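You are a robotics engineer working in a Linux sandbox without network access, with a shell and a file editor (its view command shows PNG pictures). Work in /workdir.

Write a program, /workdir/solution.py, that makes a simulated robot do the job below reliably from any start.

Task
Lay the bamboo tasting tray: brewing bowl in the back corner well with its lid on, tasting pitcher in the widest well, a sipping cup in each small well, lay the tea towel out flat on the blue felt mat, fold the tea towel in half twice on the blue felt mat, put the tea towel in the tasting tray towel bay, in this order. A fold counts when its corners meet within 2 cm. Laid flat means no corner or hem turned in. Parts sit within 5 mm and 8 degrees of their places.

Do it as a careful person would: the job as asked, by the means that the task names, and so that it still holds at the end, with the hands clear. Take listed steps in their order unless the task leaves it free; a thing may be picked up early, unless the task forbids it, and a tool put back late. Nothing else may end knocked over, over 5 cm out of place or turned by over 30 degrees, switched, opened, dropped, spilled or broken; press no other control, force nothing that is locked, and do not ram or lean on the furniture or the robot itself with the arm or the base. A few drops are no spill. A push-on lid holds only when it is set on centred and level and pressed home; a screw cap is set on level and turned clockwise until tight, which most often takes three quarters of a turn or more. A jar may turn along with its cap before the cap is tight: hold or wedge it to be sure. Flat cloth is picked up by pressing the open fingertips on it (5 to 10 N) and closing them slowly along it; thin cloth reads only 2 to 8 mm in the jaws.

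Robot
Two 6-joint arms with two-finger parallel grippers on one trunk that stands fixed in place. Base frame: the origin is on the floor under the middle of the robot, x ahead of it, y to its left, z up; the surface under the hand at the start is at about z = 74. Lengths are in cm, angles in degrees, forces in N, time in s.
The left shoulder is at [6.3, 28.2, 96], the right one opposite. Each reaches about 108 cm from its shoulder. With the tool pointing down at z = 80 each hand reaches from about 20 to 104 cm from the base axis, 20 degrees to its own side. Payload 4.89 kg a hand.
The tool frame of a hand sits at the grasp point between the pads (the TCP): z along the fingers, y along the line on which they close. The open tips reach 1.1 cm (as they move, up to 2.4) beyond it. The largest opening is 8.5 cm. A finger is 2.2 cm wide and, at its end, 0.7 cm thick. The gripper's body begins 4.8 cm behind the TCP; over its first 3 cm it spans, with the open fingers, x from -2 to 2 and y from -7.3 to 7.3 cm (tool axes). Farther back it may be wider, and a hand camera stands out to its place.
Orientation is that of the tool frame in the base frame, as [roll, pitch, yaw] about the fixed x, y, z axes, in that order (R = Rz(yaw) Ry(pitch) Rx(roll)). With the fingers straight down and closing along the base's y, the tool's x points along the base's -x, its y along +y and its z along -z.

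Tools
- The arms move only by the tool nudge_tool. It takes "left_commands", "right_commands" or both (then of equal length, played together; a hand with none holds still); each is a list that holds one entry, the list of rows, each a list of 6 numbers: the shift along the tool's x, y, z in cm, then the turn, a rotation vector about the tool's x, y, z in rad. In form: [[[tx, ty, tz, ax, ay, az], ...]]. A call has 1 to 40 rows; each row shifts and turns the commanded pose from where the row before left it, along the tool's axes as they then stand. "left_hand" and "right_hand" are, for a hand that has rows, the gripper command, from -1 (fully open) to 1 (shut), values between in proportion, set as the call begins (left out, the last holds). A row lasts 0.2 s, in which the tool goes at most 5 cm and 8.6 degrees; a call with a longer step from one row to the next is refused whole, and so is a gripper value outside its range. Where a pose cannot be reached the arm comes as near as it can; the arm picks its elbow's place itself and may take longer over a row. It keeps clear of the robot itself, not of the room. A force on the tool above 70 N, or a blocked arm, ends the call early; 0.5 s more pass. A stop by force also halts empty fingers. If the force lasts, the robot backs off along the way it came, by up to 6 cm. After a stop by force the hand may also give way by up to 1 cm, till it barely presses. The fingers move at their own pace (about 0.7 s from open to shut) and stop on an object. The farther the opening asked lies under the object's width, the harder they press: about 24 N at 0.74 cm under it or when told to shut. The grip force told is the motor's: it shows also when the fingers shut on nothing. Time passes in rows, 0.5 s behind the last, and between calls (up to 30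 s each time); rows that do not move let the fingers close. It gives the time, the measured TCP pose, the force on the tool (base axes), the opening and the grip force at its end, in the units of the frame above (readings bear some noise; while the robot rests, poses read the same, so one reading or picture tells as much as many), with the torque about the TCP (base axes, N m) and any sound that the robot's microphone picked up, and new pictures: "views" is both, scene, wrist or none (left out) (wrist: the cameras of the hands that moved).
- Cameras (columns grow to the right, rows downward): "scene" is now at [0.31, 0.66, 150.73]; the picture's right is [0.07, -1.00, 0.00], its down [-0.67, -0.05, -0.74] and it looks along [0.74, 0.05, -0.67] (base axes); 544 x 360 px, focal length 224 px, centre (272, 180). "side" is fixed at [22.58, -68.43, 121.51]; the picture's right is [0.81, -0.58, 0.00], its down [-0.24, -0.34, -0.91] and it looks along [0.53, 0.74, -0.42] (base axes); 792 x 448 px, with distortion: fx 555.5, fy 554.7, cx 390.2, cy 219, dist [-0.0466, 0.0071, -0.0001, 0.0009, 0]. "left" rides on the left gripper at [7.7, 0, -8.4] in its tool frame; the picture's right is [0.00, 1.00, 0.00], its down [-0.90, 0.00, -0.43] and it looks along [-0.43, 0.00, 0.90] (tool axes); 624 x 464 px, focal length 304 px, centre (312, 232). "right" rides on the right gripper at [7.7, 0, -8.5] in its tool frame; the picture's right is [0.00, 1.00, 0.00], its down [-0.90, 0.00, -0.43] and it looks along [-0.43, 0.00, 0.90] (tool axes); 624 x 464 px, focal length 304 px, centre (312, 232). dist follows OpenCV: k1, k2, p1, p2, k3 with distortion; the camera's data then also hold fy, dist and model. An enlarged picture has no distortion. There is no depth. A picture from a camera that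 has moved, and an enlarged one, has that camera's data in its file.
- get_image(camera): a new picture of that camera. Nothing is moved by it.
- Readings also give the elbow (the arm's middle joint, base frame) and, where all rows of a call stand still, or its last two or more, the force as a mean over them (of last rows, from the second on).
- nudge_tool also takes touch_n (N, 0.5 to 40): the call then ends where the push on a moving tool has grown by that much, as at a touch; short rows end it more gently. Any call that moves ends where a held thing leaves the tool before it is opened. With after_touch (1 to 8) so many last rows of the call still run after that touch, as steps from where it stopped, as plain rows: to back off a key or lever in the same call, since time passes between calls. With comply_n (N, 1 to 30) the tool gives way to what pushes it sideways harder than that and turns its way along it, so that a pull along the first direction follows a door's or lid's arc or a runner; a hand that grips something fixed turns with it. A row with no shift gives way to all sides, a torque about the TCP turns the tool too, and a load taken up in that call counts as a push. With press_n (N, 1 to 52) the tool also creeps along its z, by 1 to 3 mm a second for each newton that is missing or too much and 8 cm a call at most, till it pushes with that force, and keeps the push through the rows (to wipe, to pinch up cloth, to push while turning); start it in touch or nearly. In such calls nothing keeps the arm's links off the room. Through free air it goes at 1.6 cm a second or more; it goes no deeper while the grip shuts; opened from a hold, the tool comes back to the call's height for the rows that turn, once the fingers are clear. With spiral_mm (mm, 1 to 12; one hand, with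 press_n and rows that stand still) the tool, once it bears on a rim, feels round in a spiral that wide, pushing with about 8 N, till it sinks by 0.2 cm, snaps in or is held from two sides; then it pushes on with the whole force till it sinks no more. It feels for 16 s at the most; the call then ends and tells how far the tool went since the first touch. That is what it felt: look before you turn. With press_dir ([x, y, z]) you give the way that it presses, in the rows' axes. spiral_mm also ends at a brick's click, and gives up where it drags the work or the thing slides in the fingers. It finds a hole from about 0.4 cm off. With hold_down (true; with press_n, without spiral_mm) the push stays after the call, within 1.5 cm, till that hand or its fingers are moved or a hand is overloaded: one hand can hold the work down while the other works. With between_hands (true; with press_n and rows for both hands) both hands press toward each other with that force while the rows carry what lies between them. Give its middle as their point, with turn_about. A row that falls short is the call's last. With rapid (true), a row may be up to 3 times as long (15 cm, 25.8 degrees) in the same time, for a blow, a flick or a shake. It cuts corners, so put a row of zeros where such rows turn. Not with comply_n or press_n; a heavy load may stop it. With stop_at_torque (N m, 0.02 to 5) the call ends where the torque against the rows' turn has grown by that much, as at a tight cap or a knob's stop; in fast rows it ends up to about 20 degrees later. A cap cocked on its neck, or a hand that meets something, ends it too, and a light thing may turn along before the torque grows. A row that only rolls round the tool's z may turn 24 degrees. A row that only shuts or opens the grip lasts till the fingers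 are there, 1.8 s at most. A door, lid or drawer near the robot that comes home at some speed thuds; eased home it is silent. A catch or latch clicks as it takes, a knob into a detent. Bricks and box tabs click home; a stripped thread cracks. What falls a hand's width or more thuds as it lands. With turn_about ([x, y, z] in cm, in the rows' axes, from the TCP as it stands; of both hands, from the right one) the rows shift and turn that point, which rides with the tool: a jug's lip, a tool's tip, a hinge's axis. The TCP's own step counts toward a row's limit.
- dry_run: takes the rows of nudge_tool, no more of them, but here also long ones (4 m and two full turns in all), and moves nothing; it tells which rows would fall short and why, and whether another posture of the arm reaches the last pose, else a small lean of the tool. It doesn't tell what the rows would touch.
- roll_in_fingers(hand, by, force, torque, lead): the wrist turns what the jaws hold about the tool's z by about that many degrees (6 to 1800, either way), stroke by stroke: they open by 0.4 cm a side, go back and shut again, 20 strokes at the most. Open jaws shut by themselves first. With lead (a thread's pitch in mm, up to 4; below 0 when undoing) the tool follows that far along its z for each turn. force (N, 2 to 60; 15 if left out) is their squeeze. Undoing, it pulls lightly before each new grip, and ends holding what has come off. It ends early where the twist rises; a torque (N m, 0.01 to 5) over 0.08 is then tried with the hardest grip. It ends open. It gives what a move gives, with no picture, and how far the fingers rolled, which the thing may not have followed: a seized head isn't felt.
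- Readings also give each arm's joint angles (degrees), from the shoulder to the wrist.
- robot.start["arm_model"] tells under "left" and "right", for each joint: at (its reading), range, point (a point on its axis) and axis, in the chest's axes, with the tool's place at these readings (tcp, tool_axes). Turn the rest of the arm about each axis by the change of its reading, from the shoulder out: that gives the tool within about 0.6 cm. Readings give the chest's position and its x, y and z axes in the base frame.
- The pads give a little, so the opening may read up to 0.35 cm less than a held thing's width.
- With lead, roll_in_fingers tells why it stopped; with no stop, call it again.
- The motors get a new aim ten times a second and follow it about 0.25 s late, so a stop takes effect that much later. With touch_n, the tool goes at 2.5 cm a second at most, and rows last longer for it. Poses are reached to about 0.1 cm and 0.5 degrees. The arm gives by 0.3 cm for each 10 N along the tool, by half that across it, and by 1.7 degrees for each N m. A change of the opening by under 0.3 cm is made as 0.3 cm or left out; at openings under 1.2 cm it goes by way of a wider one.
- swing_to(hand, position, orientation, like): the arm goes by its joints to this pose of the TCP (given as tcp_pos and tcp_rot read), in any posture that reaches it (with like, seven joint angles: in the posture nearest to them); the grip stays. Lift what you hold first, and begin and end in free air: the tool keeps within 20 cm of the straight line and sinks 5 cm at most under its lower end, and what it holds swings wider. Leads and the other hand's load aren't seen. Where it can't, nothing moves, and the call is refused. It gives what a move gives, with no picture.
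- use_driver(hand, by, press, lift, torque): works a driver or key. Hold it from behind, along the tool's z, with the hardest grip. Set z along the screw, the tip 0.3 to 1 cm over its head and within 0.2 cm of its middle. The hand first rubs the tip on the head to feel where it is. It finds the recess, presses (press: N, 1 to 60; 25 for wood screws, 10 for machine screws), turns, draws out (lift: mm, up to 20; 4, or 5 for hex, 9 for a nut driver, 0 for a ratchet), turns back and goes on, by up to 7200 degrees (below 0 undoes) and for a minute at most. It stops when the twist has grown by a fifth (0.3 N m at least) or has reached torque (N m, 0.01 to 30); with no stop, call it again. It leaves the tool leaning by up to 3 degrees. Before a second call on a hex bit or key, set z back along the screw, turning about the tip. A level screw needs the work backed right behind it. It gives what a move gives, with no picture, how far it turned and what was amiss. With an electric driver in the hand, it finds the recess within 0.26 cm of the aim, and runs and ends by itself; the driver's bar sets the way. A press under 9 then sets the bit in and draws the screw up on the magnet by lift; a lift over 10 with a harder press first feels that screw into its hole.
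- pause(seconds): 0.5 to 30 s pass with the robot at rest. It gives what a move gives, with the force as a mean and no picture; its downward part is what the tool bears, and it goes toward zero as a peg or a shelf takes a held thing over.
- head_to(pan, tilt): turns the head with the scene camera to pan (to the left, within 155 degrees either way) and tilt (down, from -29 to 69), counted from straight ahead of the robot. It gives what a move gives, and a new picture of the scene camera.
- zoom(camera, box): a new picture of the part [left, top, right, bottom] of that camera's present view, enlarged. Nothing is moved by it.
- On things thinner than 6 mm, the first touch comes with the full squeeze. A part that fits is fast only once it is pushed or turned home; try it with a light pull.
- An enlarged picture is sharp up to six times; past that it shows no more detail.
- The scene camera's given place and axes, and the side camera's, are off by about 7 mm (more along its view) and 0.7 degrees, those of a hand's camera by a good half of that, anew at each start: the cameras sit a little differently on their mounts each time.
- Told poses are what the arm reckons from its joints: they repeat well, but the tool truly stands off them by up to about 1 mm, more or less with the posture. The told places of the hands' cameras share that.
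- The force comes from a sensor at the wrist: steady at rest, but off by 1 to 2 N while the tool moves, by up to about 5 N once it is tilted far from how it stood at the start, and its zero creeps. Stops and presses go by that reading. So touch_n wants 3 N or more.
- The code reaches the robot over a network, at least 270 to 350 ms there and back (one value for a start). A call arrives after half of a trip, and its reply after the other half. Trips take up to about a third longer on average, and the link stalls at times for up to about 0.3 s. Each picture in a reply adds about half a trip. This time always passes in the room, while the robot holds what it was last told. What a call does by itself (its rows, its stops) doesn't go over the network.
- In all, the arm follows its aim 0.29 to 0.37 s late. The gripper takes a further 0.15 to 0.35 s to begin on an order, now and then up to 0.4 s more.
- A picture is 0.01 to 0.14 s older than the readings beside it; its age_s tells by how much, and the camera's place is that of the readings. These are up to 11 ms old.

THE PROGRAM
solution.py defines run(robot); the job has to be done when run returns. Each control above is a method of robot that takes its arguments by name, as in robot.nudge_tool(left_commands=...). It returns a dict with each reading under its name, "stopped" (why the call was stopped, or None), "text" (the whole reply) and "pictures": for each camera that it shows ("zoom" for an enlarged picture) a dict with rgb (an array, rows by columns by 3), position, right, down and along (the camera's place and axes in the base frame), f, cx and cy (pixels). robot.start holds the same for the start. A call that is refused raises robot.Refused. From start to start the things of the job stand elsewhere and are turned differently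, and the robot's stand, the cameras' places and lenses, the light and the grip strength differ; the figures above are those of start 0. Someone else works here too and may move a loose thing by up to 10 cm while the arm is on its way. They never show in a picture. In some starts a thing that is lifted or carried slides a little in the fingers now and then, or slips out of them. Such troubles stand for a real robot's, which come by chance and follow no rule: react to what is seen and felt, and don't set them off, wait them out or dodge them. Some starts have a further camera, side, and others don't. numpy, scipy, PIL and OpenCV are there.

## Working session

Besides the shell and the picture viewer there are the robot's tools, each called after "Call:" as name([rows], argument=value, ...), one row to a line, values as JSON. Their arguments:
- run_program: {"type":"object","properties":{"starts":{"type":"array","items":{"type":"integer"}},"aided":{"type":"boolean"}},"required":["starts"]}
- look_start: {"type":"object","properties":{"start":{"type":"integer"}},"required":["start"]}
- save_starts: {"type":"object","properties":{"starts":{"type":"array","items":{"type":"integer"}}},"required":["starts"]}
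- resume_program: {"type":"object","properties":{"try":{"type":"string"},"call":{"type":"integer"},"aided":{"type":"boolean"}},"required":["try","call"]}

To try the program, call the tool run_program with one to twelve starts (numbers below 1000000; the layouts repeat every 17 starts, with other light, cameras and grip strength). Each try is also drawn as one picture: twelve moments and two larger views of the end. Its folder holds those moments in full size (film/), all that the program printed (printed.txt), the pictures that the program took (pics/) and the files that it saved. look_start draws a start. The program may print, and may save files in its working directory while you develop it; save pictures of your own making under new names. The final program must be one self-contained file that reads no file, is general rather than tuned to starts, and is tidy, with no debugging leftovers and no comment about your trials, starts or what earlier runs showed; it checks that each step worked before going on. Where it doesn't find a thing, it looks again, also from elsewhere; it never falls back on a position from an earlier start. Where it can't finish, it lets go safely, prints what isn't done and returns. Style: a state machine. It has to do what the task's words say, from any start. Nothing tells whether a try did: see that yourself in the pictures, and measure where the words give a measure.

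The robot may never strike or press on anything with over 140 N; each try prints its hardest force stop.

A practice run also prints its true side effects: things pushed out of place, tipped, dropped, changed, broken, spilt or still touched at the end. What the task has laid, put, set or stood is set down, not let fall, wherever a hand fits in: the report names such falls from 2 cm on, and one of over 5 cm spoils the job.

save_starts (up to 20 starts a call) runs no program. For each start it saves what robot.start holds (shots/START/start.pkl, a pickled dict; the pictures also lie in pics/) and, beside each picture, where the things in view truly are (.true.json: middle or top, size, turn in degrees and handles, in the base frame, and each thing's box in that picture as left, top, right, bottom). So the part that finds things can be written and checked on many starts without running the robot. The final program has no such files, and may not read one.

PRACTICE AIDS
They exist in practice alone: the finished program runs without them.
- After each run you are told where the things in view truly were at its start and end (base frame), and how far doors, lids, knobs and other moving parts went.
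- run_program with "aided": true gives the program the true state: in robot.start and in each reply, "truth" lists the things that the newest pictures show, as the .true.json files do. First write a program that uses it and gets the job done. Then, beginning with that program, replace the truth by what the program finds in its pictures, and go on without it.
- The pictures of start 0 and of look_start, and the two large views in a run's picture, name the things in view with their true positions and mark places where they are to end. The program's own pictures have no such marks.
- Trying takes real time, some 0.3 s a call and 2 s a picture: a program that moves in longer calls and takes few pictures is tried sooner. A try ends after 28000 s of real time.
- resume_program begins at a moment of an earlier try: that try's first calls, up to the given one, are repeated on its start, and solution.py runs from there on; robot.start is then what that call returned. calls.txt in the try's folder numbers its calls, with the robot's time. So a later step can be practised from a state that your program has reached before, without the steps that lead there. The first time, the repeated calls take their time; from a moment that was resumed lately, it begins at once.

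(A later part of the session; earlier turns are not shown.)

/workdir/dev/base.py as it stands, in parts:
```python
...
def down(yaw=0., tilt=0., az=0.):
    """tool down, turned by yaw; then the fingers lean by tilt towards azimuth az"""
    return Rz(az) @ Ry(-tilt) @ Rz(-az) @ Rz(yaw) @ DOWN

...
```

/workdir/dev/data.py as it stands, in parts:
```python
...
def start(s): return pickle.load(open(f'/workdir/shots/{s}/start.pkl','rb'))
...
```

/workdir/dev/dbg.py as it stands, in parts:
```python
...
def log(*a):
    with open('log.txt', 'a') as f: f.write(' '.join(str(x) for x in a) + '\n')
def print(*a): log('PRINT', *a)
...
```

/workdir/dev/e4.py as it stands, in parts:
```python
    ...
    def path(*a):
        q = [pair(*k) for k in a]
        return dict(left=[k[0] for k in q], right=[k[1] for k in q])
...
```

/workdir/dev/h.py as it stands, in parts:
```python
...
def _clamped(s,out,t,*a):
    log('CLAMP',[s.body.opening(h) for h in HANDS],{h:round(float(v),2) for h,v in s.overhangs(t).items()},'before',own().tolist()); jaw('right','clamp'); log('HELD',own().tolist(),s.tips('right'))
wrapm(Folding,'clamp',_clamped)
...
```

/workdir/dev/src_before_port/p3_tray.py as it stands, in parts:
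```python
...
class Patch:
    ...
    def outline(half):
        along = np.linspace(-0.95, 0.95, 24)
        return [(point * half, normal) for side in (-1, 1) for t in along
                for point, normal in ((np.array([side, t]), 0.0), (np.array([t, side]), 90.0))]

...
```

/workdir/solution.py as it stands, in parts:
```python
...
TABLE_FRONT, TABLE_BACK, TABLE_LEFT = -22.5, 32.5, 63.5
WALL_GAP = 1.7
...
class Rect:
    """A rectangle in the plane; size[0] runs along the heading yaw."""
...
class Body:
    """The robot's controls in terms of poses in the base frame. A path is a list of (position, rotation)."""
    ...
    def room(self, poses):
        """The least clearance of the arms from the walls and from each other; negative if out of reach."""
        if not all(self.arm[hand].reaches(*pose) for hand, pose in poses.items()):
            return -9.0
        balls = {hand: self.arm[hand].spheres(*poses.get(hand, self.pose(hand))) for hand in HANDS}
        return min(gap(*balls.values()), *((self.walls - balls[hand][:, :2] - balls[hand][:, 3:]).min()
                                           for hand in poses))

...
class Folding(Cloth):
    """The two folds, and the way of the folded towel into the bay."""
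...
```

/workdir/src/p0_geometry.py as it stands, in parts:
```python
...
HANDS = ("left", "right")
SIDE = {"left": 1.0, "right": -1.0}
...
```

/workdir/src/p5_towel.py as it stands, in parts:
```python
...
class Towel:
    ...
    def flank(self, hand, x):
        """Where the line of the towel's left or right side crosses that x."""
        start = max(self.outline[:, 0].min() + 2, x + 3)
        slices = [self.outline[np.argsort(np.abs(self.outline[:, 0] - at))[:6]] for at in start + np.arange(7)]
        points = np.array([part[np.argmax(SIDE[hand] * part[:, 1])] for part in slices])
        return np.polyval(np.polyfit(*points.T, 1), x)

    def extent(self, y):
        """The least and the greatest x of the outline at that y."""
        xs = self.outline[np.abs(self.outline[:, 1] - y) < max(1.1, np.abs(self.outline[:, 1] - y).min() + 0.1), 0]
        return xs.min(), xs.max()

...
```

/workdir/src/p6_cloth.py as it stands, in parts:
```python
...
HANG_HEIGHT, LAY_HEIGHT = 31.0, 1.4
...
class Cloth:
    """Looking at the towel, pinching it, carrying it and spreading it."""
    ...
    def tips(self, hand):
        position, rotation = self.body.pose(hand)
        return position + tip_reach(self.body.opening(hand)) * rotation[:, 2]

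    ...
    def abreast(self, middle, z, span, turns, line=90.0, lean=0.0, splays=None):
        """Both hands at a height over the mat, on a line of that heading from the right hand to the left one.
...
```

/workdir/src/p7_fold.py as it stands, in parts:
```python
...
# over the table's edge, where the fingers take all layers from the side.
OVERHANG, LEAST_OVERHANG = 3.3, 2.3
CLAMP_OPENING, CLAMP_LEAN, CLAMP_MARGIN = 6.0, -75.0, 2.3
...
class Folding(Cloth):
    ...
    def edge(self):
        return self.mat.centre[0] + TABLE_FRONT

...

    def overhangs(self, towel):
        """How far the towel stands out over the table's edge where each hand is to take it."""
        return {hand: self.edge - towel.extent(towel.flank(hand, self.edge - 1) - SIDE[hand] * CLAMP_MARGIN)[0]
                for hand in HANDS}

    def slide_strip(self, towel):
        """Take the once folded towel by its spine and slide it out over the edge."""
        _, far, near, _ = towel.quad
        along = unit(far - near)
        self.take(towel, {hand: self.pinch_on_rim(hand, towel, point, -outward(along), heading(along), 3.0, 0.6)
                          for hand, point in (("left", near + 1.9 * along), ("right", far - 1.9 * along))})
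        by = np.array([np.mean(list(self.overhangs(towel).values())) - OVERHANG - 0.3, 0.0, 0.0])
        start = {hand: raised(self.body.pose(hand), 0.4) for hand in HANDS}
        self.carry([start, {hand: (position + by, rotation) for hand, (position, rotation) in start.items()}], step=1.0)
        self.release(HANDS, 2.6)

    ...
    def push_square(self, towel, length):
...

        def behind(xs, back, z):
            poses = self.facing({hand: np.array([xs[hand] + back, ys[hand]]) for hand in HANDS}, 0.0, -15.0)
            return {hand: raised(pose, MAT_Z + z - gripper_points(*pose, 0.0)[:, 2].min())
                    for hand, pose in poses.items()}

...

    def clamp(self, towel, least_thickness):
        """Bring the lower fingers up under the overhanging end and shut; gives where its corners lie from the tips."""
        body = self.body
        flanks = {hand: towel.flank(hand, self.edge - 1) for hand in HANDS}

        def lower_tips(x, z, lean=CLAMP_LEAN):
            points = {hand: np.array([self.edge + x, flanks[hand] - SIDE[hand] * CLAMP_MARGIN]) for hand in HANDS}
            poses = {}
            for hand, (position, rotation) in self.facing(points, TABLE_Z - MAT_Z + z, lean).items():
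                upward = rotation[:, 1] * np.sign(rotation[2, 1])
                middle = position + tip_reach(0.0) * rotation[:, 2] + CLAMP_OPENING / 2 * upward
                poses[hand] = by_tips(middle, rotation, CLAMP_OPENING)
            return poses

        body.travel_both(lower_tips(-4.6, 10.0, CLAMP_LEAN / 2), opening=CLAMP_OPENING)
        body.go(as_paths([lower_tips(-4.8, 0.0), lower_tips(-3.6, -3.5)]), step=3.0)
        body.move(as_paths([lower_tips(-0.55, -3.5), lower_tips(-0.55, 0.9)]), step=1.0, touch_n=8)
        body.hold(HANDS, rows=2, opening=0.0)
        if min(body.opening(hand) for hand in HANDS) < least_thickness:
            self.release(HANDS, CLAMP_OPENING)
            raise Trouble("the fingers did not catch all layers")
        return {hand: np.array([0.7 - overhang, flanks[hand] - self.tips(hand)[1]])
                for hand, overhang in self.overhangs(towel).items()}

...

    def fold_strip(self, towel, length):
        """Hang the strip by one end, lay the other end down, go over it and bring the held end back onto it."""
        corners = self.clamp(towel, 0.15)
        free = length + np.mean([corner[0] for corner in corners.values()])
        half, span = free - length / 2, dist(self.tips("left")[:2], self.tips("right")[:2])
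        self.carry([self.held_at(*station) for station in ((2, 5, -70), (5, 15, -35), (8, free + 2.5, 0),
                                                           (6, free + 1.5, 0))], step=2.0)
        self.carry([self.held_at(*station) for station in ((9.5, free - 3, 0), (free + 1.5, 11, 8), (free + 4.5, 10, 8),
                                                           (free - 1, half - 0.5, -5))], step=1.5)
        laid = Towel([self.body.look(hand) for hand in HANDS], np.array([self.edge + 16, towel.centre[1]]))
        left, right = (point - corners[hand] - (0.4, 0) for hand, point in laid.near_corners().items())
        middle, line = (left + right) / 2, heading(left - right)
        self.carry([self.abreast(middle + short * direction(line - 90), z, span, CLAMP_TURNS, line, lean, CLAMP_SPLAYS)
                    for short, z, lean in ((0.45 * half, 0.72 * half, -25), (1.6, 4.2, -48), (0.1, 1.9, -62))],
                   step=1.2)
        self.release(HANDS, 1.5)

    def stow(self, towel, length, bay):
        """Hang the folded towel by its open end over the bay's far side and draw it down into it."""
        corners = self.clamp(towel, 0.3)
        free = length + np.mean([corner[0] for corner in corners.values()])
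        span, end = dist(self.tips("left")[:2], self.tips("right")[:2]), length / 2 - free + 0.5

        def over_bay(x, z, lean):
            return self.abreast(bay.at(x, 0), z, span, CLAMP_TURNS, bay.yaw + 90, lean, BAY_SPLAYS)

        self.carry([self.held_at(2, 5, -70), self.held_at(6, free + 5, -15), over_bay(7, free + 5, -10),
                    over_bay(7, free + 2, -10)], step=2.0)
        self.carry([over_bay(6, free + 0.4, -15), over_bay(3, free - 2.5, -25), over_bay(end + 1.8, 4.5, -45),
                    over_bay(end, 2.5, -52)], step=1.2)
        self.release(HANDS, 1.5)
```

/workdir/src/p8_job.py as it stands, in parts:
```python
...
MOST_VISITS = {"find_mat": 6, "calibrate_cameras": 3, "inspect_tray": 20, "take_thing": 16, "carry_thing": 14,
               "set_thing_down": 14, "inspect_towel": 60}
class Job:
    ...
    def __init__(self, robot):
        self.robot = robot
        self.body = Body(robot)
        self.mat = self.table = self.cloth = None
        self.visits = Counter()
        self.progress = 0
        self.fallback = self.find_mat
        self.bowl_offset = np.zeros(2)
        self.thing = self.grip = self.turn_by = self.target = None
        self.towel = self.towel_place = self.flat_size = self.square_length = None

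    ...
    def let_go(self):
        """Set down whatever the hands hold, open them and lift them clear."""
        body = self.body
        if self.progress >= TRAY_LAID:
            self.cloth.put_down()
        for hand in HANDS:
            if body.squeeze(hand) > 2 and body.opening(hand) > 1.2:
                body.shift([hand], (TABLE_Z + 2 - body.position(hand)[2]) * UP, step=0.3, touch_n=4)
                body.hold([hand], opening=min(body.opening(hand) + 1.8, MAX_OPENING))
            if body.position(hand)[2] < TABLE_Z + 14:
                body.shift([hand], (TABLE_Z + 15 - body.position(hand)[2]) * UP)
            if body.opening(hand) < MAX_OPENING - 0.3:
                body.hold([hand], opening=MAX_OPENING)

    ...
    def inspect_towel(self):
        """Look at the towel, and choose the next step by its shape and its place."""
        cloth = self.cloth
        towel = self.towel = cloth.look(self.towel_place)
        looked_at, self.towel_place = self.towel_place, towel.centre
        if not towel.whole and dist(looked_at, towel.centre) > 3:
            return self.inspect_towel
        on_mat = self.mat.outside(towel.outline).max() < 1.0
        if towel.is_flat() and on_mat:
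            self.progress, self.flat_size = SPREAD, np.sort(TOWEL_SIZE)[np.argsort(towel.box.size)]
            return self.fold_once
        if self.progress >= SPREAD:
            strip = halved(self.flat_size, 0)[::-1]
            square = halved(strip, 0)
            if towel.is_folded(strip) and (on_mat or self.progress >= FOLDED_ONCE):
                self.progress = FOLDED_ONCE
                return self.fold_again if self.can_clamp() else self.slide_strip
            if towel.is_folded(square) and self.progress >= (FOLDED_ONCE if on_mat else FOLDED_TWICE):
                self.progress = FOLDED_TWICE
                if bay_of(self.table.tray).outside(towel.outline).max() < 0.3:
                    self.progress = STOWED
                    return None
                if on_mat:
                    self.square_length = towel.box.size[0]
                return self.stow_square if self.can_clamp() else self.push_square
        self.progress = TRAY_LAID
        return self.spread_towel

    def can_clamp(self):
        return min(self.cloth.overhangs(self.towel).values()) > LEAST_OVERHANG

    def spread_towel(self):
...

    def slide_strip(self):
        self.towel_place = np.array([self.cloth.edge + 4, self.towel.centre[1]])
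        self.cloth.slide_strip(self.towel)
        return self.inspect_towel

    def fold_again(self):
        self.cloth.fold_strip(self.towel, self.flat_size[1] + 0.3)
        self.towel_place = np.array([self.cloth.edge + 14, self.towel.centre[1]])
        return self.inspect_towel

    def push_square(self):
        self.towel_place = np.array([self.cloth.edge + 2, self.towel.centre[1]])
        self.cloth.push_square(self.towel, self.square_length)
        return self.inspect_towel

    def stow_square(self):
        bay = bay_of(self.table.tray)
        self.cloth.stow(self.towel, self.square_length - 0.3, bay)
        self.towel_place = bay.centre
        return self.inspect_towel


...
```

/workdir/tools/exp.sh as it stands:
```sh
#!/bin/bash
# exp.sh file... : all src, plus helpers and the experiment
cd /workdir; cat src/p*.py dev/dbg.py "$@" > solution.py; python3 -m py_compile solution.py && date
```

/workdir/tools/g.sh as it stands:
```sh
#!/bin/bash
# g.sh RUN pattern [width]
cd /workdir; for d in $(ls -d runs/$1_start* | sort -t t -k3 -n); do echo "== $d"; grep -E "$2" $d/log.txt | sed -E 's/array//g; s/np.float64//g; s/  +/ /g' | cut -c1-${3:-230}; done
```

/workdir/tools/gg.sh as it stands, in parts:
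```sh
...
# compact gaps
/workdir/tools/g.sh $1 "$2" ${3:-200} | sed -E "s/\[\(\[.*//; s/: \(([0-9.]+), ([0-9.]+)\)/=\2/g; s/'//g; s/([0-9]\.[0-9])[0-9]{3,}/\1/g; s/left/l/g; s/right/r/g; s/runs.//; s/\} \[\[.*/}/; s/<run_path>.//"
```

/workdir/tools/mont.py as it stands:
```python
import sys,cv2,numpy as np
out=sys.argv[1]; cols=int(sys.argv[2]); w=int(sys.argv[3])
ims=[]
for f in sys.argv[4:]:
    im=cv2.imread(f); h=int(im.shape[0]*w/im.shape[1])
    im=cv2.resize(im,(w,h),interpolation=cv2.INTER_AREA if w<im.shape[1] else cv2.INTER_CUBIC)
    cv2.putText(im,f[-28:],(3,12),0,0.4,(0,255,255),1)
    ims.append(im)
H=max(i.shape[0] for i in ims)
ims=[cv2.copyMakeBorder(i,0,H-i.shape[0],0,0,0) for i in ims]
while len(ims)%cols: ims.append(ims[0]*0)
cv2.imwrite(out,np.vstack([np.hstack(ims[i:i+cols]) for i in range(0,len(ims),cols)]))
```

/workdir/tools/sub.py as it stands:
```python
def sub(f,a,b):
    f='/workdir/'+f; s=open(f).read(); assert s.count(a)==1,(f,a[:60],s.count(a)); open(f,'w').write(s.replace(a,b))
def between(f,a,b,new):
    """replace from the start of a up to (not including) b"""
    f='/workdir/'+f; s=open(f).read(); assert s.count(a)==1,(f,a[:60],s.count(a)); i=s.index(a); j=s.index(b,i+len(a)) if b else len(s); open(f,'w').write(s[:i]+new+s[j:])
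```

View /workdir/out/m.png

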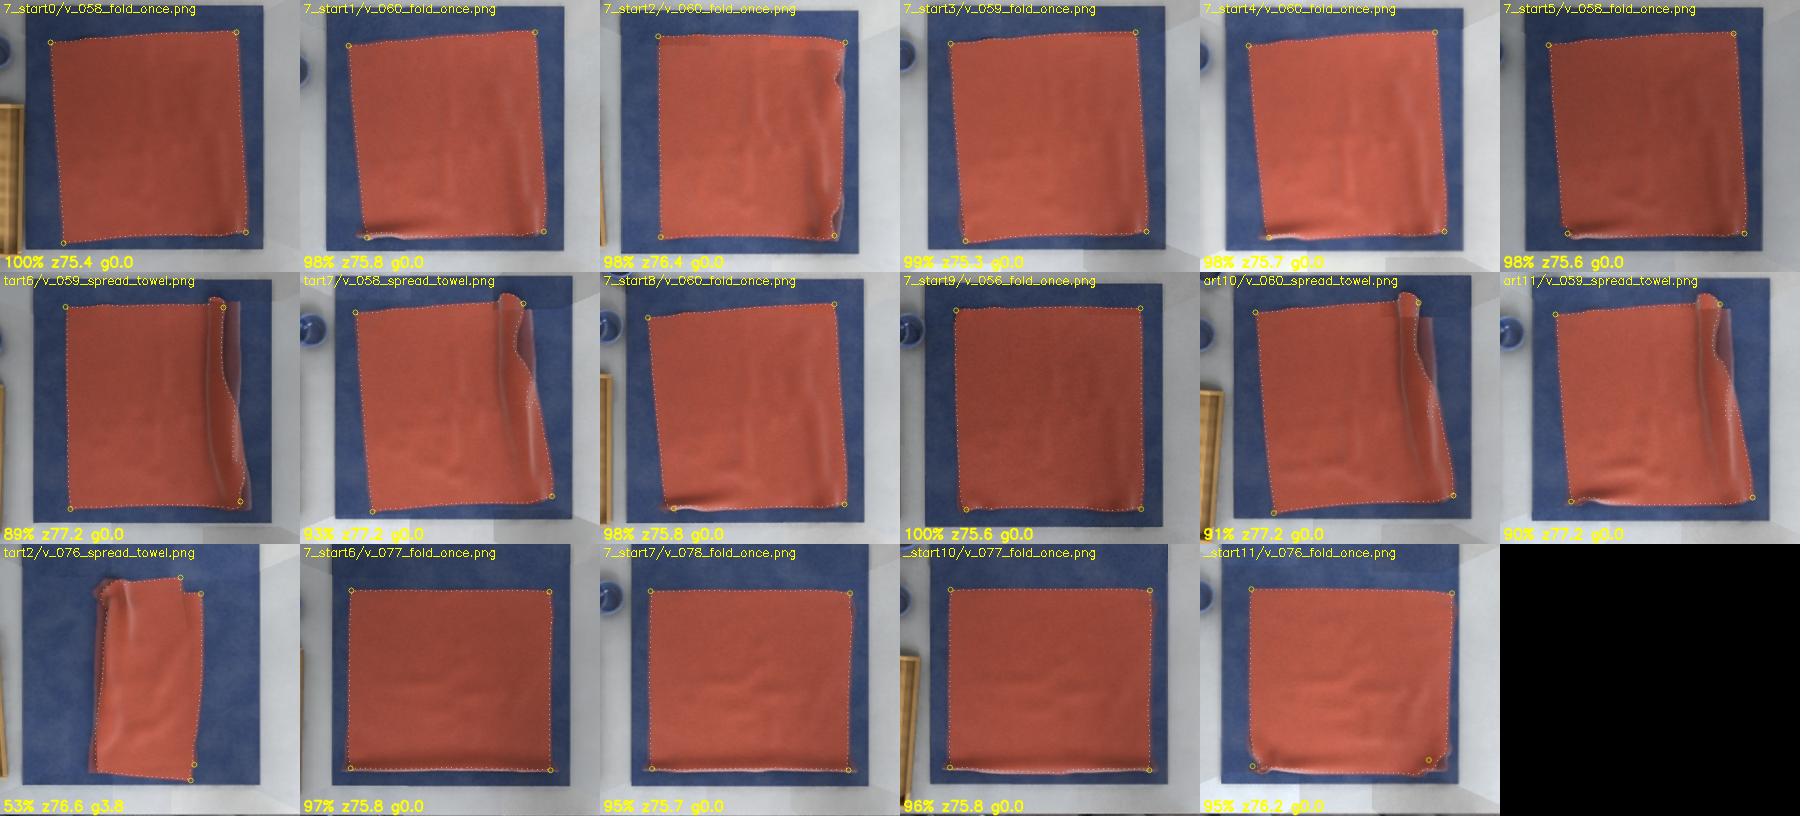

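```bash
cd /workdir && python3 - <<'EOF'
import re,glob,numpy as np
np.set_printoptions(precision=1,suppress=True,linewidth=220)
for run in ('027','026','025'):
  for s in range(12):
    L=open(f'runs/{run}_start{s}/log.txt').read().split('\n')
    looks=[i for i,l in enumerate(L) if l.startswith('LOOK')]
    seg=L[looks[0]:looks[1]+1]
    area=int(re.search(r'area (\d+)',seg[-1]).group(1))
    calls=[(i,l) for i,l in enumerate(seg) if l.startswith('  [') and ' l [' in l and ' r [' in l]
    P=lambda l:[np.array(eval(x)) for x in re.findall(r' [lr] (\[[^\]]*\])',l)]
    press=[l for i,l in calls if 'press_n' in l][-1]
    hi=[(i,l) for i,l in calls if P(l)[0][2]>105]
    i,l=hi[-1]; tw=[x for x in seg[:i+2] if x.startswith('      tw')][-1]; O=np.array(eval(tw[9:tw.index(']]')+2]))
    a,b=P(l); w=re.findall(r'w=([\d.]+)',l)
    print(run,s,area,'pinch',P(press)[0][:2],P(press)[1][:2],'span %.1f'%(a[1]-b[1]),w,'c3',O[3]-a+(0,0,2.4),'c2',O[2]-b+(0,0,2.4),'bot',O[0],O[1])
EOF
```

```text
027 0 807 pinch [ 67.8 -24. ] [ 72.7 -41.2] span 20.2 ['0.2', '0.17'] c3 [0.  1.8 2.3] c2 [-3.6 -1.7 -0.3] bot [79.6  6.8 78.8] [ 82.3 -18.2  77. ]
027 1 790 pinch [ 68.  -23.9] [ 72.9 -41.1] span 21.1 ['0.24', '0.19'] c3 [0.  1.4 0.3] c2 [-1.9 -4.1 -0.4] bot [79.   6.8 78.9] [ 82.  -17.5  77.1]
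027 2 781 pinch [ 67.6 -23.8] [ 72.5 -41. ] span 20.8 ['0.16', '0.16'] c3 [0.  0.8 1.3] c2 [-3.4 -0.6 -0.7] bot [79.8  5.2 77.8] [ 82.4 -19.2  77.2]
027 3 804 pinch [ 67.6 -23.9] [ 72.6 -41. ] span 20.5 ['0.21', '0.15'] c3 [0.  1.8 1.2] c2 [-3.5 -2.1  0. ] bot [78.8  8.  80.2] [ 82.3 -16.8  77.2]
027 4 793 pinch [ 67.8 -23.7] [ 72.5 -41. ] span 21.0 ['0.25', '0.15'] c3 [0.  0.8 0. ] c2 [-3.4 -1.3 -0.5] bot [79.3  6.4 78.7] [ 82.4 -17.8  77.3]
027 5 795 pinch [ 67.8 -23.9] [ 72.6 -41. ] span 20.5 ['0.24', '0.16'] c3 [0.  0.5 0.9] c2 [-3.5 -0.8 -0.7] bot [79.3  6.8 79. ] [ 82.2 -18.   77.1]
027 6 714 pinch [ 67.7 -23.9] [ 72.6 -41.2] span 20.4 ['0.15', '0.15'] c3 [0.  0.7 2.2] c2 [-2.9 -1.6 -1.3] bot [78.8  7.  78.9] [ 82.2 -17.5  77.1]
027 7 743 pinch [ 67.7 -24.1] [ 72.6 -41.2] span 20.5 ['0.2', '0.17'] c3 [0.  0.6 2.3] c2 [-1.9 -3.9 -0.1] bot [79.1  7.4 79.2] [ 82.1 -17.7  77.1]
027 8 794 pinch [ 67.9 -24. ] [ 72.6 -41.2] span 21.0 ['0.25', '0.14'] c3 [0.  0.1 0.9] c2 [-3.4 -1.2 -0.9] bot [78.8  6.5 78.9] [ 82.2 -17.1  77.2]
027 9 803 pinch [ 67.7 -23.7] [ 72.4 -41. ] span 19.5 ['0.21', '0.16'] c3 [0.1 0.1 0.7] c2 [-3.7 -1.3 -0.3] bot [80.3  7.3 79.1] [ 82.3 -17.9  77.2]
027 10 735 pinch [ 67.5 -24. ] [ 72.6 -41.2] span 21.1 ['0.15', '0.15'] c3 [0.  1.  1.7] c2 [-3.2 -1.7 -1.1] bot [79.2  5.3 78. ] [ 82.5 -18.2  77.3]
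027 11 724 pinch [ 67.7 -23.8] [ 72.5 -41.2] span 20.4 ['0.2', '0.16'] c3 [0.  1.5 0.4] c2 [-3.3 -1.8 -1.1] bot [78.5  6.7 78.8] [ 82.5 -18.1  77.1]
026 0 791 pinch [ 67.7 -24. ] [ 72.7 -41. ] span 20.3 ['0.2', '0.17'] c3 [0.  1.3 0.3] c2 [-3.7 -1.  -0.6] bot [79.  7. 79.] [ 82.2 -18.   77.1]
026 1 790 pinch [ 67.9 -23.9] [ 72.9 -41. ] span 21.1 ['0.24', '0.17'] c3 [ 0.1  1.6 -0. ] c2 [-3.4 -1.4 -1.1] bot [79.5  6.8 79. ] [ 82.2 -17.3  77.1]
026 2 806 pinch [ 67.6 -24. ] [ 72.6 -41.1] span 20.2 ['0.16', '0.16'] c3 [0.  1.4 2. ] c2 [-3.6 -1.3 -0.5] bot [78.5  6.2 78.4] [ 82.3 -18.2  77.2]
026 3 795 pinch [ 67.7 -23.9] [ 72.5 -41. ] span 20.4 ['0.15', '0.15'] c3 [-0.   1.2  2. ] c2 [-3.5 -1.4 -0.7] bot [78.5  6.1 78.3] [ 82.4 -18.1  77.2]
026 4 766 pinch [ 67.8 -23.7] [ 72.7 -40.9] span 21.0 ['0.25', '0.19'] c3 [0.  1.3 0.4] c2 [-1.9 -2.2 -1.1] bot [79.6  4.2 79. ] [ 83.3 -14.9  79.1]
026 5 797 pinch [ 67.9 -23.9] [ 72.8 -41.2] span 21.1 ['0.24', '0.16'] c3 [0.  1.3 0.1] c2 [-3.3 -1.7 -1.3] bot [79.3  6.8 78.9] [ 82.3 -17.5  77.1]
026 6 805 pinch [ 67.8 -24. ] [ 72.5 -41.2] span 20.4 ['0.15', '0.15'] c3 [-0.   0.5  2.2] c2 [-3.1 -2.1 -0.8] bot [78.9  7.2 79.2] [ 82.3 -17.2  77.2]
026 7 801 pinch [ 67.7 -24. ] [ 72.6 -41.1] span 20.5 ['0.2', '0.17'] c3 [-0.   0.8  2.3] c2 [-1.9 -3.8 -0.1] bot [79.3  7.3 79.3] [ 82.  -17.5  77.2]
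026 8 803 pinch [ 67.8 -24.1] [ 72.7 -41.2] span 21.3 ['0.14', '0.14'] c3 [ 0.  -0.8  1.3] c2 [-2.9 -2.  -1.6] bot [79.5  6.6 79.1] [ 81.9 -16.4  77.3]
026 9 794 pinch [ 67.8 -23.9] [ 72.3 -41.1] span 20.9 ['0.23', '0.16'] c3 [ 0.1  1.1 -0.1] c2 [-3.4 -1.2 -0.7] bot [79.1  6.4 78.9] [ 82.3 -17.4  77.3]
026 10 803 pinch [ 67.7 -24.1] [ 72.5 -41.3] span 20.4 ['0.15', '0.15'] c3 [0.  1.8 1.3] c2 [-3.4 -0.9 -0.7] bot [78.8  7.7 80. ] [ 82.3 -17.1  77.2]
026 11 796 pinch [ 67.7 -23.7] [ 72.5 -41.3] span 20.4 ['0.23', '0.16'] c3 [0.1 1.2 0.1] c2 [-3.6 -1.1 -0.5] bot [79.6  6.9 79. ] [ 82.4 -17.9  77.3]
025 0 799 pinch [ 67.8 -23.8] [ 72.7 -41.1] span 21.1 ['0.23', '0.17'] c3 [-0.   1.3  0.4] c2 [-3.6 -1.3 -0.5] bot [79.3  6.7 78.9] [ 82.  -18.   77.1]
025 1 789 pinch [ 67.9 -23.8] [ 72.7 -41.1] span 21.2 ['0.24', '0.17'] c3 [ 0.1  1.2 -0. ] c2 [-3.3 -1.8 -1.2] bot [79.   6.4 78.8] [ 82.2 -17.6  77.1]
025 2 794 pinch [ 67.7 -23.9] [ 72.7 -41.1] span 20.6 ['0.2', '0.16'] c3 [0.1 1.3 0.3] c2 [-3.6 -1.1 -0.5] bot [79.3  7.1 79.1] [ 82.2 -17.8  77.1]
025 3 800 pinch [ 67.6 -24. ] [ 72.7 -41. ] span 20.3 ['0.21', '0.15'] c3 [-0.   1.7  1.3] c2 [-3.7 -1.9 -0.2] bot [79.9  8.5 80.5] [ 82.5 -16.7  77.2]
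025 4 791 pinch [ 67.9 -23.7] [ 72.5 -40.9] span 20.9 ['0.25', '0.15'] c3 [ 0.   0.8 -0.1] c2 [-3.5 -1.  -0.6] bot [79.2  6.3 78.7] [ 82.3 -17.8  77.3]
025 5 794 pinch [ 67.9 -23.9] [ 72.7 -41.3] span 21.1 ['0.24', '0.16'] c3 [0.1 1.4 0.2] c2 [-3.2 -1.8 -1.1] bot [79.1  6.9 79. ] [ 82.3 -17.3  77.1]
025 6 802 pinch [ 67.7 -23.9] [ 72.5 -41.1] span 20.1 ['0.15', '0.15'] c3 [-0.   0.6  2.1] c2 [-3.3 -0.8 -0.8] bot [78.9  6.7 78.8] [ 82.5 -17.9  77.2]
025 7 799 pinch [ 67.6 -24.1] [ 72.5 -41.1] span 20.4 ['0.2', '0.17'] c3 [0.1 1.9 1.3] c2 [-3.7 -1.5 -0.4] bot [79.4  8.1 80.3] [ 82.2 -17.   77.3]
025 8 747 pinch [ 67.7 -24.1] [ 72.7 -41.3] span 20.4 ['0.14', '0.14'] c3 [0. 1. 2.] c2 [-2.4 -2.  -1.6] bot [78.6  6.5 78.5] [ 82.2 -17.4  77.1]
025 9 801 pinch [ 67.8 -23.7] [ 72.4 -41. ] span 20.1 ['0.21', '0.16'] c3 [0.1 0.  0.8] c2 [-3.6 -1.1 -0.4] bot [78.9  6.9 79. ] [ 82.1 -17.8  77.2]
025 10 767 pinch [ 67.6 -24.1] [ 72.6 -41.3] span 20.6 ['0.21', '0.15'] c3 [0.1 2.  1.3] c2 [-0.2  1.1 -0.3] bot [85.   7.2 80.9] [ 82.3 -16.8  77.4]
025 11 785 pinch [ 67.7 -23.8] [ 72.6 -41.2] span 20.4 ['0.16', '0.16'] c3 [-0.   1.2  0.1] c2 [-2.7 -1.5 -1.4] bot [78.8  7.4 79.4] [ 81.8 -16.9  77.1]
```

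```bash
cd /workdir && python3 - <<'EOF'
import cv2,glob
f=sorted(glob.glob('runs/026_start0/v_*it0.png'))[0]; im=cv2.imread(f); h,w=im.shape[:2]
im=im[h//2-150:h//2+150,w//2-170:w//2+150]; cv2.imwrite('out/m.png',cv2.resize(im,None,fx=3,fy=3,interpolation=cv2.INTER_CUBIC))
EOF
```

```text
(no output)
```

View /workdir/out/m.png

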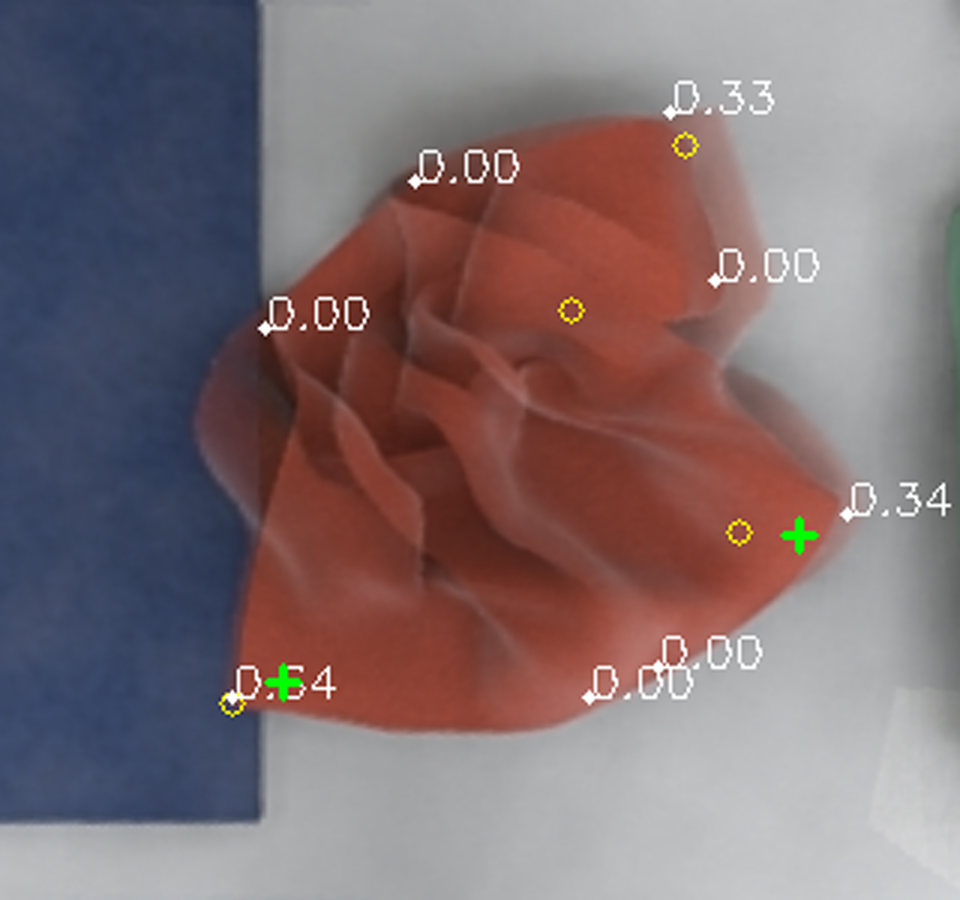

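```bash
cd /workdir && sed -n '/^LOOK 76/,/^LOOK 92/p' runs/027_start2/log.txt | cut -c1-200; python3 - <<'EOF'
import sys; sys.path.insert(0,'/workdir/tools')
from sub import *
f='src/p7_fold.py'
between(f,'    def overhangs(self','    def slide_strip','''    def lanes(self, towel):
        """The y at which each hand is to take the towel's near end."""
        return {hand: towel.flank(hand, self.edge - 1) - SIDE[hand] * CLAMP_MARGIN for hand in HANDS}

    def lengths(self, towel):
        """How long the towel is in each hand's lane while it lies wholly on the table."""
        return {hand: np.ptp(towel.extent(y)) for hand, y in self.lanes(towel).items()}

    def overhangs(self, towel, lengths):
        """How much of the towel hangs over the edge in each hand's lane; it droops, so the far end has to tell."""
        return {hand: self.edge + lengths[hand] - towel.extent(y)[1] for hand, y in self.lanes(towel).items()}

''')
sub(f,'def slide_strip(self, towel):','def slide_strip(self, towel, lengths):')
sub(f,'np.mean(list(self.overhangs(towel).values())) - OVERHANG - 0.3','np.mean(list(self.overhangs(towel, lengths).values())) - OVERHANG')
between(f,'    def push_square','        def behind','''    def push_square(self, towel, lengths):
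        """Push the twice folded towel out over the edge from behind; the fingers lean over it and keep it down."""
        ys = {hand: towel.centre[1] + 4.2 * SIDE[hand] for hand in HANDS}
        starts = {hand: towel.extent(y)[1] + 0.8 for hand, y in ys.items()}
        ends = {hand: self.edge + lengths[hand] - OVERHANG - 0.3 for hand in HANDS}

''')
sub(f,'def clamp(self, towel, least_thickness):','def clamp(self, towel, lengths, least_thickness):')
sub(f,'''        body = self.body
        flanks = {hand: towel.flank(hand, self.edge - 1) for hand in HANDS}
''','''        body, lanes = self.body, self.lanes(towel)
''')
sub(f,'''np.array([self.edge + x, flanks[hand] - SIDE[hand] * CLAMP_MARGIN]) for hand in HANDS}''','''np.array([self.edge + x, y]) for hand, y in lanes.items()}''')
sub(f,'''        return {hand: np.array([0.7 - overhang, flanks[hand] - self.tips(hand)[1]])
                for hand, overhang in self.overhangs(towel).items()}''','''        return {hand: np.array([1.0 - overhang, lanes[hand] + SIDE[hand] * CLAMP_MARGIN - self.tips(hand)[1]])
                for hand, overhang in self.overhangs(towel, lengths).items()}''')
sub(f,'def fold_strip(self, towel, length):','def fold_strip(self, towel, lengths):')
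sub(f,'''        corners = self.clamp(towel, 0.15)
''','''        corners, length = self.clamp(towel, lengths, 0.15), np.mean(list(lengths.values()))
''')
sub(f,'def stow(self, towel, length, bay):','def stow(self, towel, lengths, bay):')
sub(f,'''        corners = self.clamp(towel, 0.3)
''','''        corners, length = self.clamp(towel, lengths, 0.3), np.mean(list(lengths.values()))
''')
sub(f,'OVERHANG, LEAST_OVERHANG = 3.3, 2.3','OVERHANG, LEAST_OVERHANG = 3.4, 2.2')
f='src/p8_job.py'
sub(f,'self.flat_size = self.square_length = None','self.flat_size = self.lengths = None')
sub(f,'''                if on_mat:
                    self.square_length = towel.box.size[0]
''','')
sub(f,'''        return min(self.cloth.overhangs(self.towel).values()) > LEAST_OVERHANG
''','''        """Whether the folded towel stands far enough out over the table's edge."""
        if self.towel.outline[:, 0].min() > self.cloth.edge + 1 or self.lengths is None:
            self.lengths = self.cloth.lengths(self.towel)
        return min(self.cloth.overhangs(self.towel, self.lengths).values()) > LEAST_OVERHANG
''')
sub(f,'slide_strip(self.towel)','slide_strip(self.towel, self.lengths)')
sub(f,'fold_strip(self.towel, self.flat_size[1] + 0.3)','fold_strip(self.towel, self.lengths)')
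sub(f,'push_square(self.towel, self.square_length)','push_square(self.towel, self.lengths)')
sub(f,'stow(self.towel, self.square_length - 0.3, bay)','stow(self.towel, self.lengths, bay)')
f='dev/h.py'
sub(f,"s.overhangs(t).items()},","s.overhangs(t,a[0]).items()},np.round(list(a[0].values()),1),")
EOF
cat > dev/x.py <<'EOF'
SKIP_TRAY=True
MOST_VISITS.update(spread_towel=3,fold_once=2,fold_again=2,push_square=2,stow_square=2,slide_strip=2,inspect_towel=14)
def variant(v,j):
    side=[-6,-10][v%2]; log('VARIANT',side)
    def lay(s,span,turns):
        k=side if span<23 else 0
        return [s.abreast(s.mat.centre+(x,y*k),z,span,turns) for x,y,z in ((22,1,29),(17,1,23),(-10.5,.15,5),(-14.2,0,LAY_HEIGHT))]
    Cloth.lay_stations=lay
EOF
tools/exp.sh dev/h.py dev/x.py
```

```text
LOOK 76 spread_towel area 413 [78.82 -6.78] -2.2 [29.53 15.25] fill 0.92 True max 3.8 0.53 76.6 {'03': 2.4, '12': 3.8} [[63.7, -12.8, 74.6], [91.2, -14.3, 74.5], [93.6, -11.3, 74.5], [66.0, -13.3, 74.
  [77 t=161.8 360s n=11 ] l [65.5, -12.25, 81.66] F[-0.5, -0.3, 0.3] w=3.63 g=0.1 r [89.43, -13.47, 81.7] F[1.0, 0.0, 0.1] w=3.59 g=0.1 
  [78 pic left]
  [79 pic right]
  [80 t=165.8 368s n=10 {'touch_n': 4}] l [65.5, -12.25, 77.17] F[-0.2, -0.2, 0.0] w=3.63 g=0.1 r [89.33, -13.58, 77.22] F[1.0, 0.7, 1.0] w=3.59 g=0.0 
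  [81 t=167.6 374s n=4 {'press_n': 7.0}] l [65.5, -12.27, 76.84] F[-1.4, 0.8, 8.0] w=3.67 g=0.9 r [89.35, -13.6, 76.93] F[-0.4, 0.7, 7.5] w=3.59 g=0.8 
  [82 t=169.9 384s n=2 {'press_n': 7.0}] l [65.56, -12.23, 76.99] F[1.1, 0.6, 5.7] w=0.16 g=36.0 r [89.41, -13.46, 77.01] F[-0.6, 4.3, 7.3] w=0.0 g=27.7 
      tw [[63.8, -12.5, 74.5], [91.2, -14.9, 74.5], [93.7, -12.9, 74.5], [66.7, -12.3, 74.8]] 76.1 0.51
  [83 t=171.3 390s n=2 ] l [65.5, -12.23, 77.24] F[-0.2, 0.1, -0.1] w=0.16 g=35.8 r [89.37, -13.63, 77.18] F[0.6, 1.7, -0.1] w=0.0 g=27.3 
      tw [[63.9, -12.7, 74.6], [91.1, -15.1, 74.5], [93.7, -13.2, 74.5], [66.6, -12.3, 75.1]] 76.1 0.51
PRINT spread_towel: the fingers did not catch the towel
  [84 t=173.3 396s n=2 ] l [65.51, -12.23, 77.24] F[-0.1, -0.2, -0.1] w=3.98 g=0.0 r [89.37, -13.61, 77.2] F[0.4, 1.3, -0.2] w=4.02 g=0.0 
      tw [[63.9, -12.7, 74.5], [91.1, -15.1, 74.5], [93.5, -12.2, 74.5], [66.6, -13.8, 74.5]] 76.0 0.52
  [85 t=175.9 401s n=8 ] l [65.45, -12.2, 85.27] F[-0.8, -0.2, -0.4] w=3.98 g=0.0 r [89.34, -13.62, 85.21] F[0.0, 1.1, -0.9] w=4.02 g=0.1 
      tw [[63.9, -12.7, 74.5], [91.1, -15.1, 74.5], [93.7, -12.6, 74.5], [66.6, -13.8, 74.5]] 76.1 0.52
  [86 t=177.1 402s n=1 ] l [65.49, -12.21, 88.99] F[0.0, -0.2, -0.2] w=3.98 g=0.0 
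  [87 t=178.8 403s n=1 ] l [65.5, -12.21, 88.98] F[-0.2, -0.2, -0.3] w=8.5 g=0.0 
  [88 t=180.0 404s n=1 ] r [89.27, -13.63, 88.96] F[0.0, 0.9, -0.5] w=4.02 g=0.0 
  [89 t=182.0 406s n=1 ] r [89.27, -13.63, 88.96] F[0.4, 1.0, -0.7] w=8.5 g=0.0 
  [90 t=185.4 410s n=12 ] l [76.55, 4.22, 103.41] F[-0.3, -0.4, 0.1] w=8.5 g=0.1 r [76.53, -17.8, 103.32] F[0.3, 1.2, -0.7] w=8.5 g=0.0 
  [91 pic left]
  [92 pic right]
LOOK 92 spread_towel area 409 [78.94 -7.17] -2.2 [29.64 14.97] fill 0.92 True max 3.6 0.52 76.1 {'03': 2.9, '12': 3.6} [[63.9, -12.7, 74.5], [91.1, -15.1, 74.5], [93.7, -12.6, 74.5], [66.6, -13.8, 74.
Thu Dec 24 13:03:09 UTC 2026
```

Call:
run_program(starts=[6,7], aided=true)

```text
start 6: the program ran to its end; ended at 211 s after 112 calls; force stops 0; side effects: none; picture: runs/028_start6/film.png
truly, at the start (base frame, cm): bamboo tasting tray middle [72.8, 34.3, 75.1], turned -91.0 degrees; brewing bowl middle [97.0, 44.5, 76.4], turned -24.0 degrees; tasting pitcher middle [93.6, 26.7, 76.4], turned 4.0 degrees; sipping cup middle [89.1, 18.6, 75.4], turned -23.0 degrees; sipping cup middle [103.5, 18.4, 75.4], turned -5.0 degrees; brewing bowl lid middle [95.8, 35.2, 75.3], turned 4.0 degrees; tea towel middle [77.4, -31.9, 75.4], its own corners [[80.0, -33.5, 74.1], [85.5, -37.3, 74.1], [72.6, -39.1, 74.1], [66.9, -22.2, 74.7]], 37% lying open; blue felt mat top [81.0, -5.5, 74.4], turned -90.0 degrees; tasting tray towel bay top [72.6, 27.5, 74.6], turned -91.0 degrees; bamboo size sign middle [74.0, -56.0, 80.9], turned -85.0 degrees; folded green t-shirt middle [74.3, -55.7, 77.1], turned -89.0 degrees
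truly, at the end (base frame, cm): bamboo tasting tray middle [72.8, 34.3, 75.1], turned -91.0 degrees; brewing bowl middle [97.0, 44.5, 76.4], turned -24.0 degrees; tasting pitcher middle [93.6, 26.7, 76.4], turned 4.0 degrees; sipping cup middle [89.1, 18.6, 75.4], turned -23.0 degrees; sipping cup middle [103.5, 18.4, 75.4], turned -5.0 degrees; brewing bowl lid middle [95.8, 35.2, 75.3], turned 4.0 degrees; tea towel middle [78.4, -4.6, 75.1], its own corners [[82.5, 8.4, 74.5], [84.1, -15.0, 74.5], [71.0, -17.1, 74.5], [72.4, 6.0, 74.6]], 60% lying open; blue felt mat top [81.0, -5.5, 74.4], turned -90.0 degrees; tasting tray towel bay top [72.6, 27.5, 74.6], turned -91.0 degrees

start 7: the program ran to its end; ended at 186 s after 103 calls; force stops 0; side effects: none; picture: runs/028_start7/film.png
truly, at the start (base frame, cm): bamboo tasting tray middle [74.0, 35.4, 75.1], turned -88.0 degrees; brewing bowl middle [92.3, 44.0, 76.4], turned 4.0 degrees; tasting pitcher middle [91.5, 27.5, 76.4], turned -6.0 degrees; sipping cup middle [90.3, 15.4, 75.4], turned -2.0 degrees; sipping cup middle [104.9, 16.1, 75.4], turned 22.0 degrees; brewing bowl lid middle [94.0, 35.7, 75.3], turned -6.0 degrees; tea towel middle [77.4, -31.9, 75.4], its own corners [[80.0, -33.5, 74.1], [85.5, -37.3, 74.1], [72.6, -39.1, 74.1], [66.9, -22.2, 74.7]], 37% lying open; blue felt mat top [81.0, -5.5, 74.4], turned -90.0 degrees; tasting tray towel bay top [74.2, 28.6, 74.6], turned -88.0 degrees
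truly, at the end (base frame, cm): bamboo tasting tray middle [74.0, 35.4, 75.1], turned -88.0 degrees; brewing bowl middle [92.3, 44.0, 76.4], turned 4.0 degrees; tasting pitcher middle [91.5, 27.5, 76.4], turned -6.0 degrees; sipping cup middle [90.3, 15.4, 75.4], turned -2.0 degrees; sipping cup middle [104.9, 16.1, 75.4], turned 22.0 degrees; brewing bowl lid middle [94.0, 35.7, 75.3], turned -6.0 degrees; tea towel middle [79.9, -4.6, 74.7], its own corners [[90.2, 8.9, 74.5], [90.9, -17.7, 74.5], [71.4, -18.2, 74.5], [70.3, 8.3, 74.5]], 66% lying open; blue felt mat top [81.0, -5.5, 74.4], turned -90.0 degrees; tasting tray towel bay top [74.2, 28.6, 74.6], turned -88.0 degrees
```

```bash
cd /workdir && tools/g.sh 028 "^PRINT|^LOOK|^CLAMP|^HELD|^CRASH|^END" 290; python3 tools/mont.py out/m.png 6 300 runs/028_start6/[vj]_*.png runs/028_start7/[vj]_*.png
```

```text
== runs/028_start6
LOOK 37 spread_towel area 281 [ 75.34 -30.11] 23.7 [18.3 20.89] fill 0.74 True max 6.7 0.37 78.1 {'01': 6.7} [[80.0, -33.5, 74.1], [85.5, -37.3, 74.1], [72.6, -39.1, 74.1], [66.9, -22.2, 74.7]]
PRINT spread_towel: no free way for the arm
LOOK 64 inspect_towel area 332 [81.04 -7.47] 1.2 [19.12 21.67] fill 0.80 False max 8.8 0.49 78.0 {'03': 8.8} [[85.2, 6.3, 74.5], [90.0, -14.2, 74.5], [70.7, -17.1, 75.1], [76.6, 4.9, 75.4]]
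LOOK 67 spread_towel area 383 [80.24 -5.44] 5.5 [18.36 25.14] fill 0.83 True max 8.8 0.49 78.0 {'03': 8.8} [[85.2, 6.3, 74.5], [90.0, -14.2, 74.5], [70.7, -17.1, 75.1], [76.6, 4.9, 75.4]]
PRINT spread_towel: no free way for the arm
LOOK 89 spread_towel area 367 [79.38 -4.64] 11.2 [17.76 26.33] fill 0.78 True max 0 0.48 78.1 {} [[85.1, 7.7, 74.5], [86.0, -14.0, 74.5], [71.7, -16.6, 74.5], [73.0, 5.7, 76.4]]
PRINT spread_towel: no free way for the arm
LOOK 112 spread_towel area 489 [79.24 -4.43] 10.8 [20.03 27.81] fill 0.88 True max 0 0.6 77.7 {} [[82.5, 8.4, 74.5], [84.1, -15.0, 74.5], [71.0, -17.1, 74.5], [72.4, 6.0, 74.6]]
PRINT Not done: lay the towel out flat on the mat; fold the towel in half; fold it in half again; put it in the bay
END 1 {'find_mat': 1, 'calibrate_cameras': 1, 'inspect_tray': 1, 'find_towel': 1, 'inspect_towel': 5, 'spread_towel': 4} None
== runs/028_start7
LOOK 37 spread_towel area 278 [ 75.22 -30.26] 23.5 [18.25 20.71] fill 0.74 True max 6.7 0.37 78.1 {'01': 6.7} [[80.0, -33.5, 74.1], [85.5, -37.3, 74.1], [72.6, -39.1, 74.1], [66.9, -22.2, 74.7]]
PRINT spread_towel: no free way for the arm
LOOK 63 inspect_towel area 430 [80.88 -7.4 ] 4.4 [20.03 25.01] fill 0.86 False max 0 0.6 78.7 {} [[89.8, 6.9, 74.5], [90.5, -14.7, 76.3], [72.0, -20.3, 74.5], [69.6, 6.1, 74.5]]
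LOOK 66 spread_towel area 476 [80.72 -6.38] 4.5 [20.03 27.26] fill 0.87 True max 0 0.6 78.7 {} [[89.8, 6.9, 74.5], [90.5, -14.7, 76.3], [72.0, -20.3, 74.5], [69.6, 6.1, 74.5]]
PRINT spread_towel: no free way for the arm
LOOK 87 spread_towel area 517 [80.98 -4.58] 2.9 [19.5 27.42] fill 0.97 True max 0 0.64 76.3 {} [[90.2, 8.9, 74.5], [90.9, -17.7, 74.5], [72.5, -18.9, 74.5], [70.5, 7.8, 74.5]]
PRINT spread_towel: the fingers did not catch the towel
LOOK 103 spread_towel area 528 [80.72 -4.51] 2.2 [19.9 27.32] fill 0.97 True max 0 0.66 76.1 {} [[90.2, 8.9, 74.5], [90.9, -17.7, 74.5], [71.4, -18.2, 74.5], [70.3, 8.3, 74.5]]
PRINT Not done: lay the towel out flat on the mat; fold the towel in half; fold it in half again; put it in the bay
END 1 {'find_mat': 1, 'calibrate_cameras': 1, 'inspect_tray': 1, 'find_towel': 1, 'inspect_towel': 5, 'spread_towel': 4} None
```

```bash
cd /workdir && cat > dev/x.py <<'EOF'
SKIP_TRAY=True
MOST_VISITS.update(spread_towel=3,fold_once=2,fold_again=2,push_square=2,stow_square=2,slide_strip=2,inspect_towel=14)
LAYS=[((22,0,29),(17,0,23),(5,7,15),(-10.5,4,5),(-14.2,2,1.4)),
      ((22,0,29),(17,0,23),(-10.5,3,5),(-14.2,3,1.4)),
      ((22,0,29),(17,0,23),(-8,0,6.5),(-10.5,6,4),(-14.2,2,1.4))]
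def variant(v,j):
    log('VARIANT',v%3)
    def lay(s,span,turns):
        return [s.abreast(s.mat.centre+(x,y*(span<23)),z,span,turns) for x,y,z in LAYS[v%3]]
    Cloth.lay_stations=lay
EOF
tools/exp.sh dev/h.py dev/x.py; cat > out/t8.py <<'EOF'
import sys,pickle; sys.path.insert(0,'/workdir')
import solution as S, numpy as np
from solution import *
class R: start=pickle.load(open('/workdir/shots/0/start.pkl','rb'))
b=Body(R); mat=Rect(np.array([81,-5.5]),0.,np.array([36.,35.])); b.walls=mat.centre+(TABLE_BACK,TABLE_LEFT)+WALL_GAP; c=Folding(b,mat)
for T in ({'left':180,'right':0},{'left':360,'right':0},{'left':180,'right':180}):
  for span in (14,17,19.5,21,24,26):
    print(T,span,[[round(b.room(c.abreast(mat.centre+(x,y),z,span,T)),1) for x,y,z in L] for L in LAYS])
EOF
python3 out/t8.py | sed 's/np.float64//g'
```

```text
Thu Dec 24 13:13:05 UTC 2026
```

```bash
cd /workdir && python3 out/t8.py 2>&1 | sed 's/np.float64//g' | tail -20
```

```text
(no output)
```

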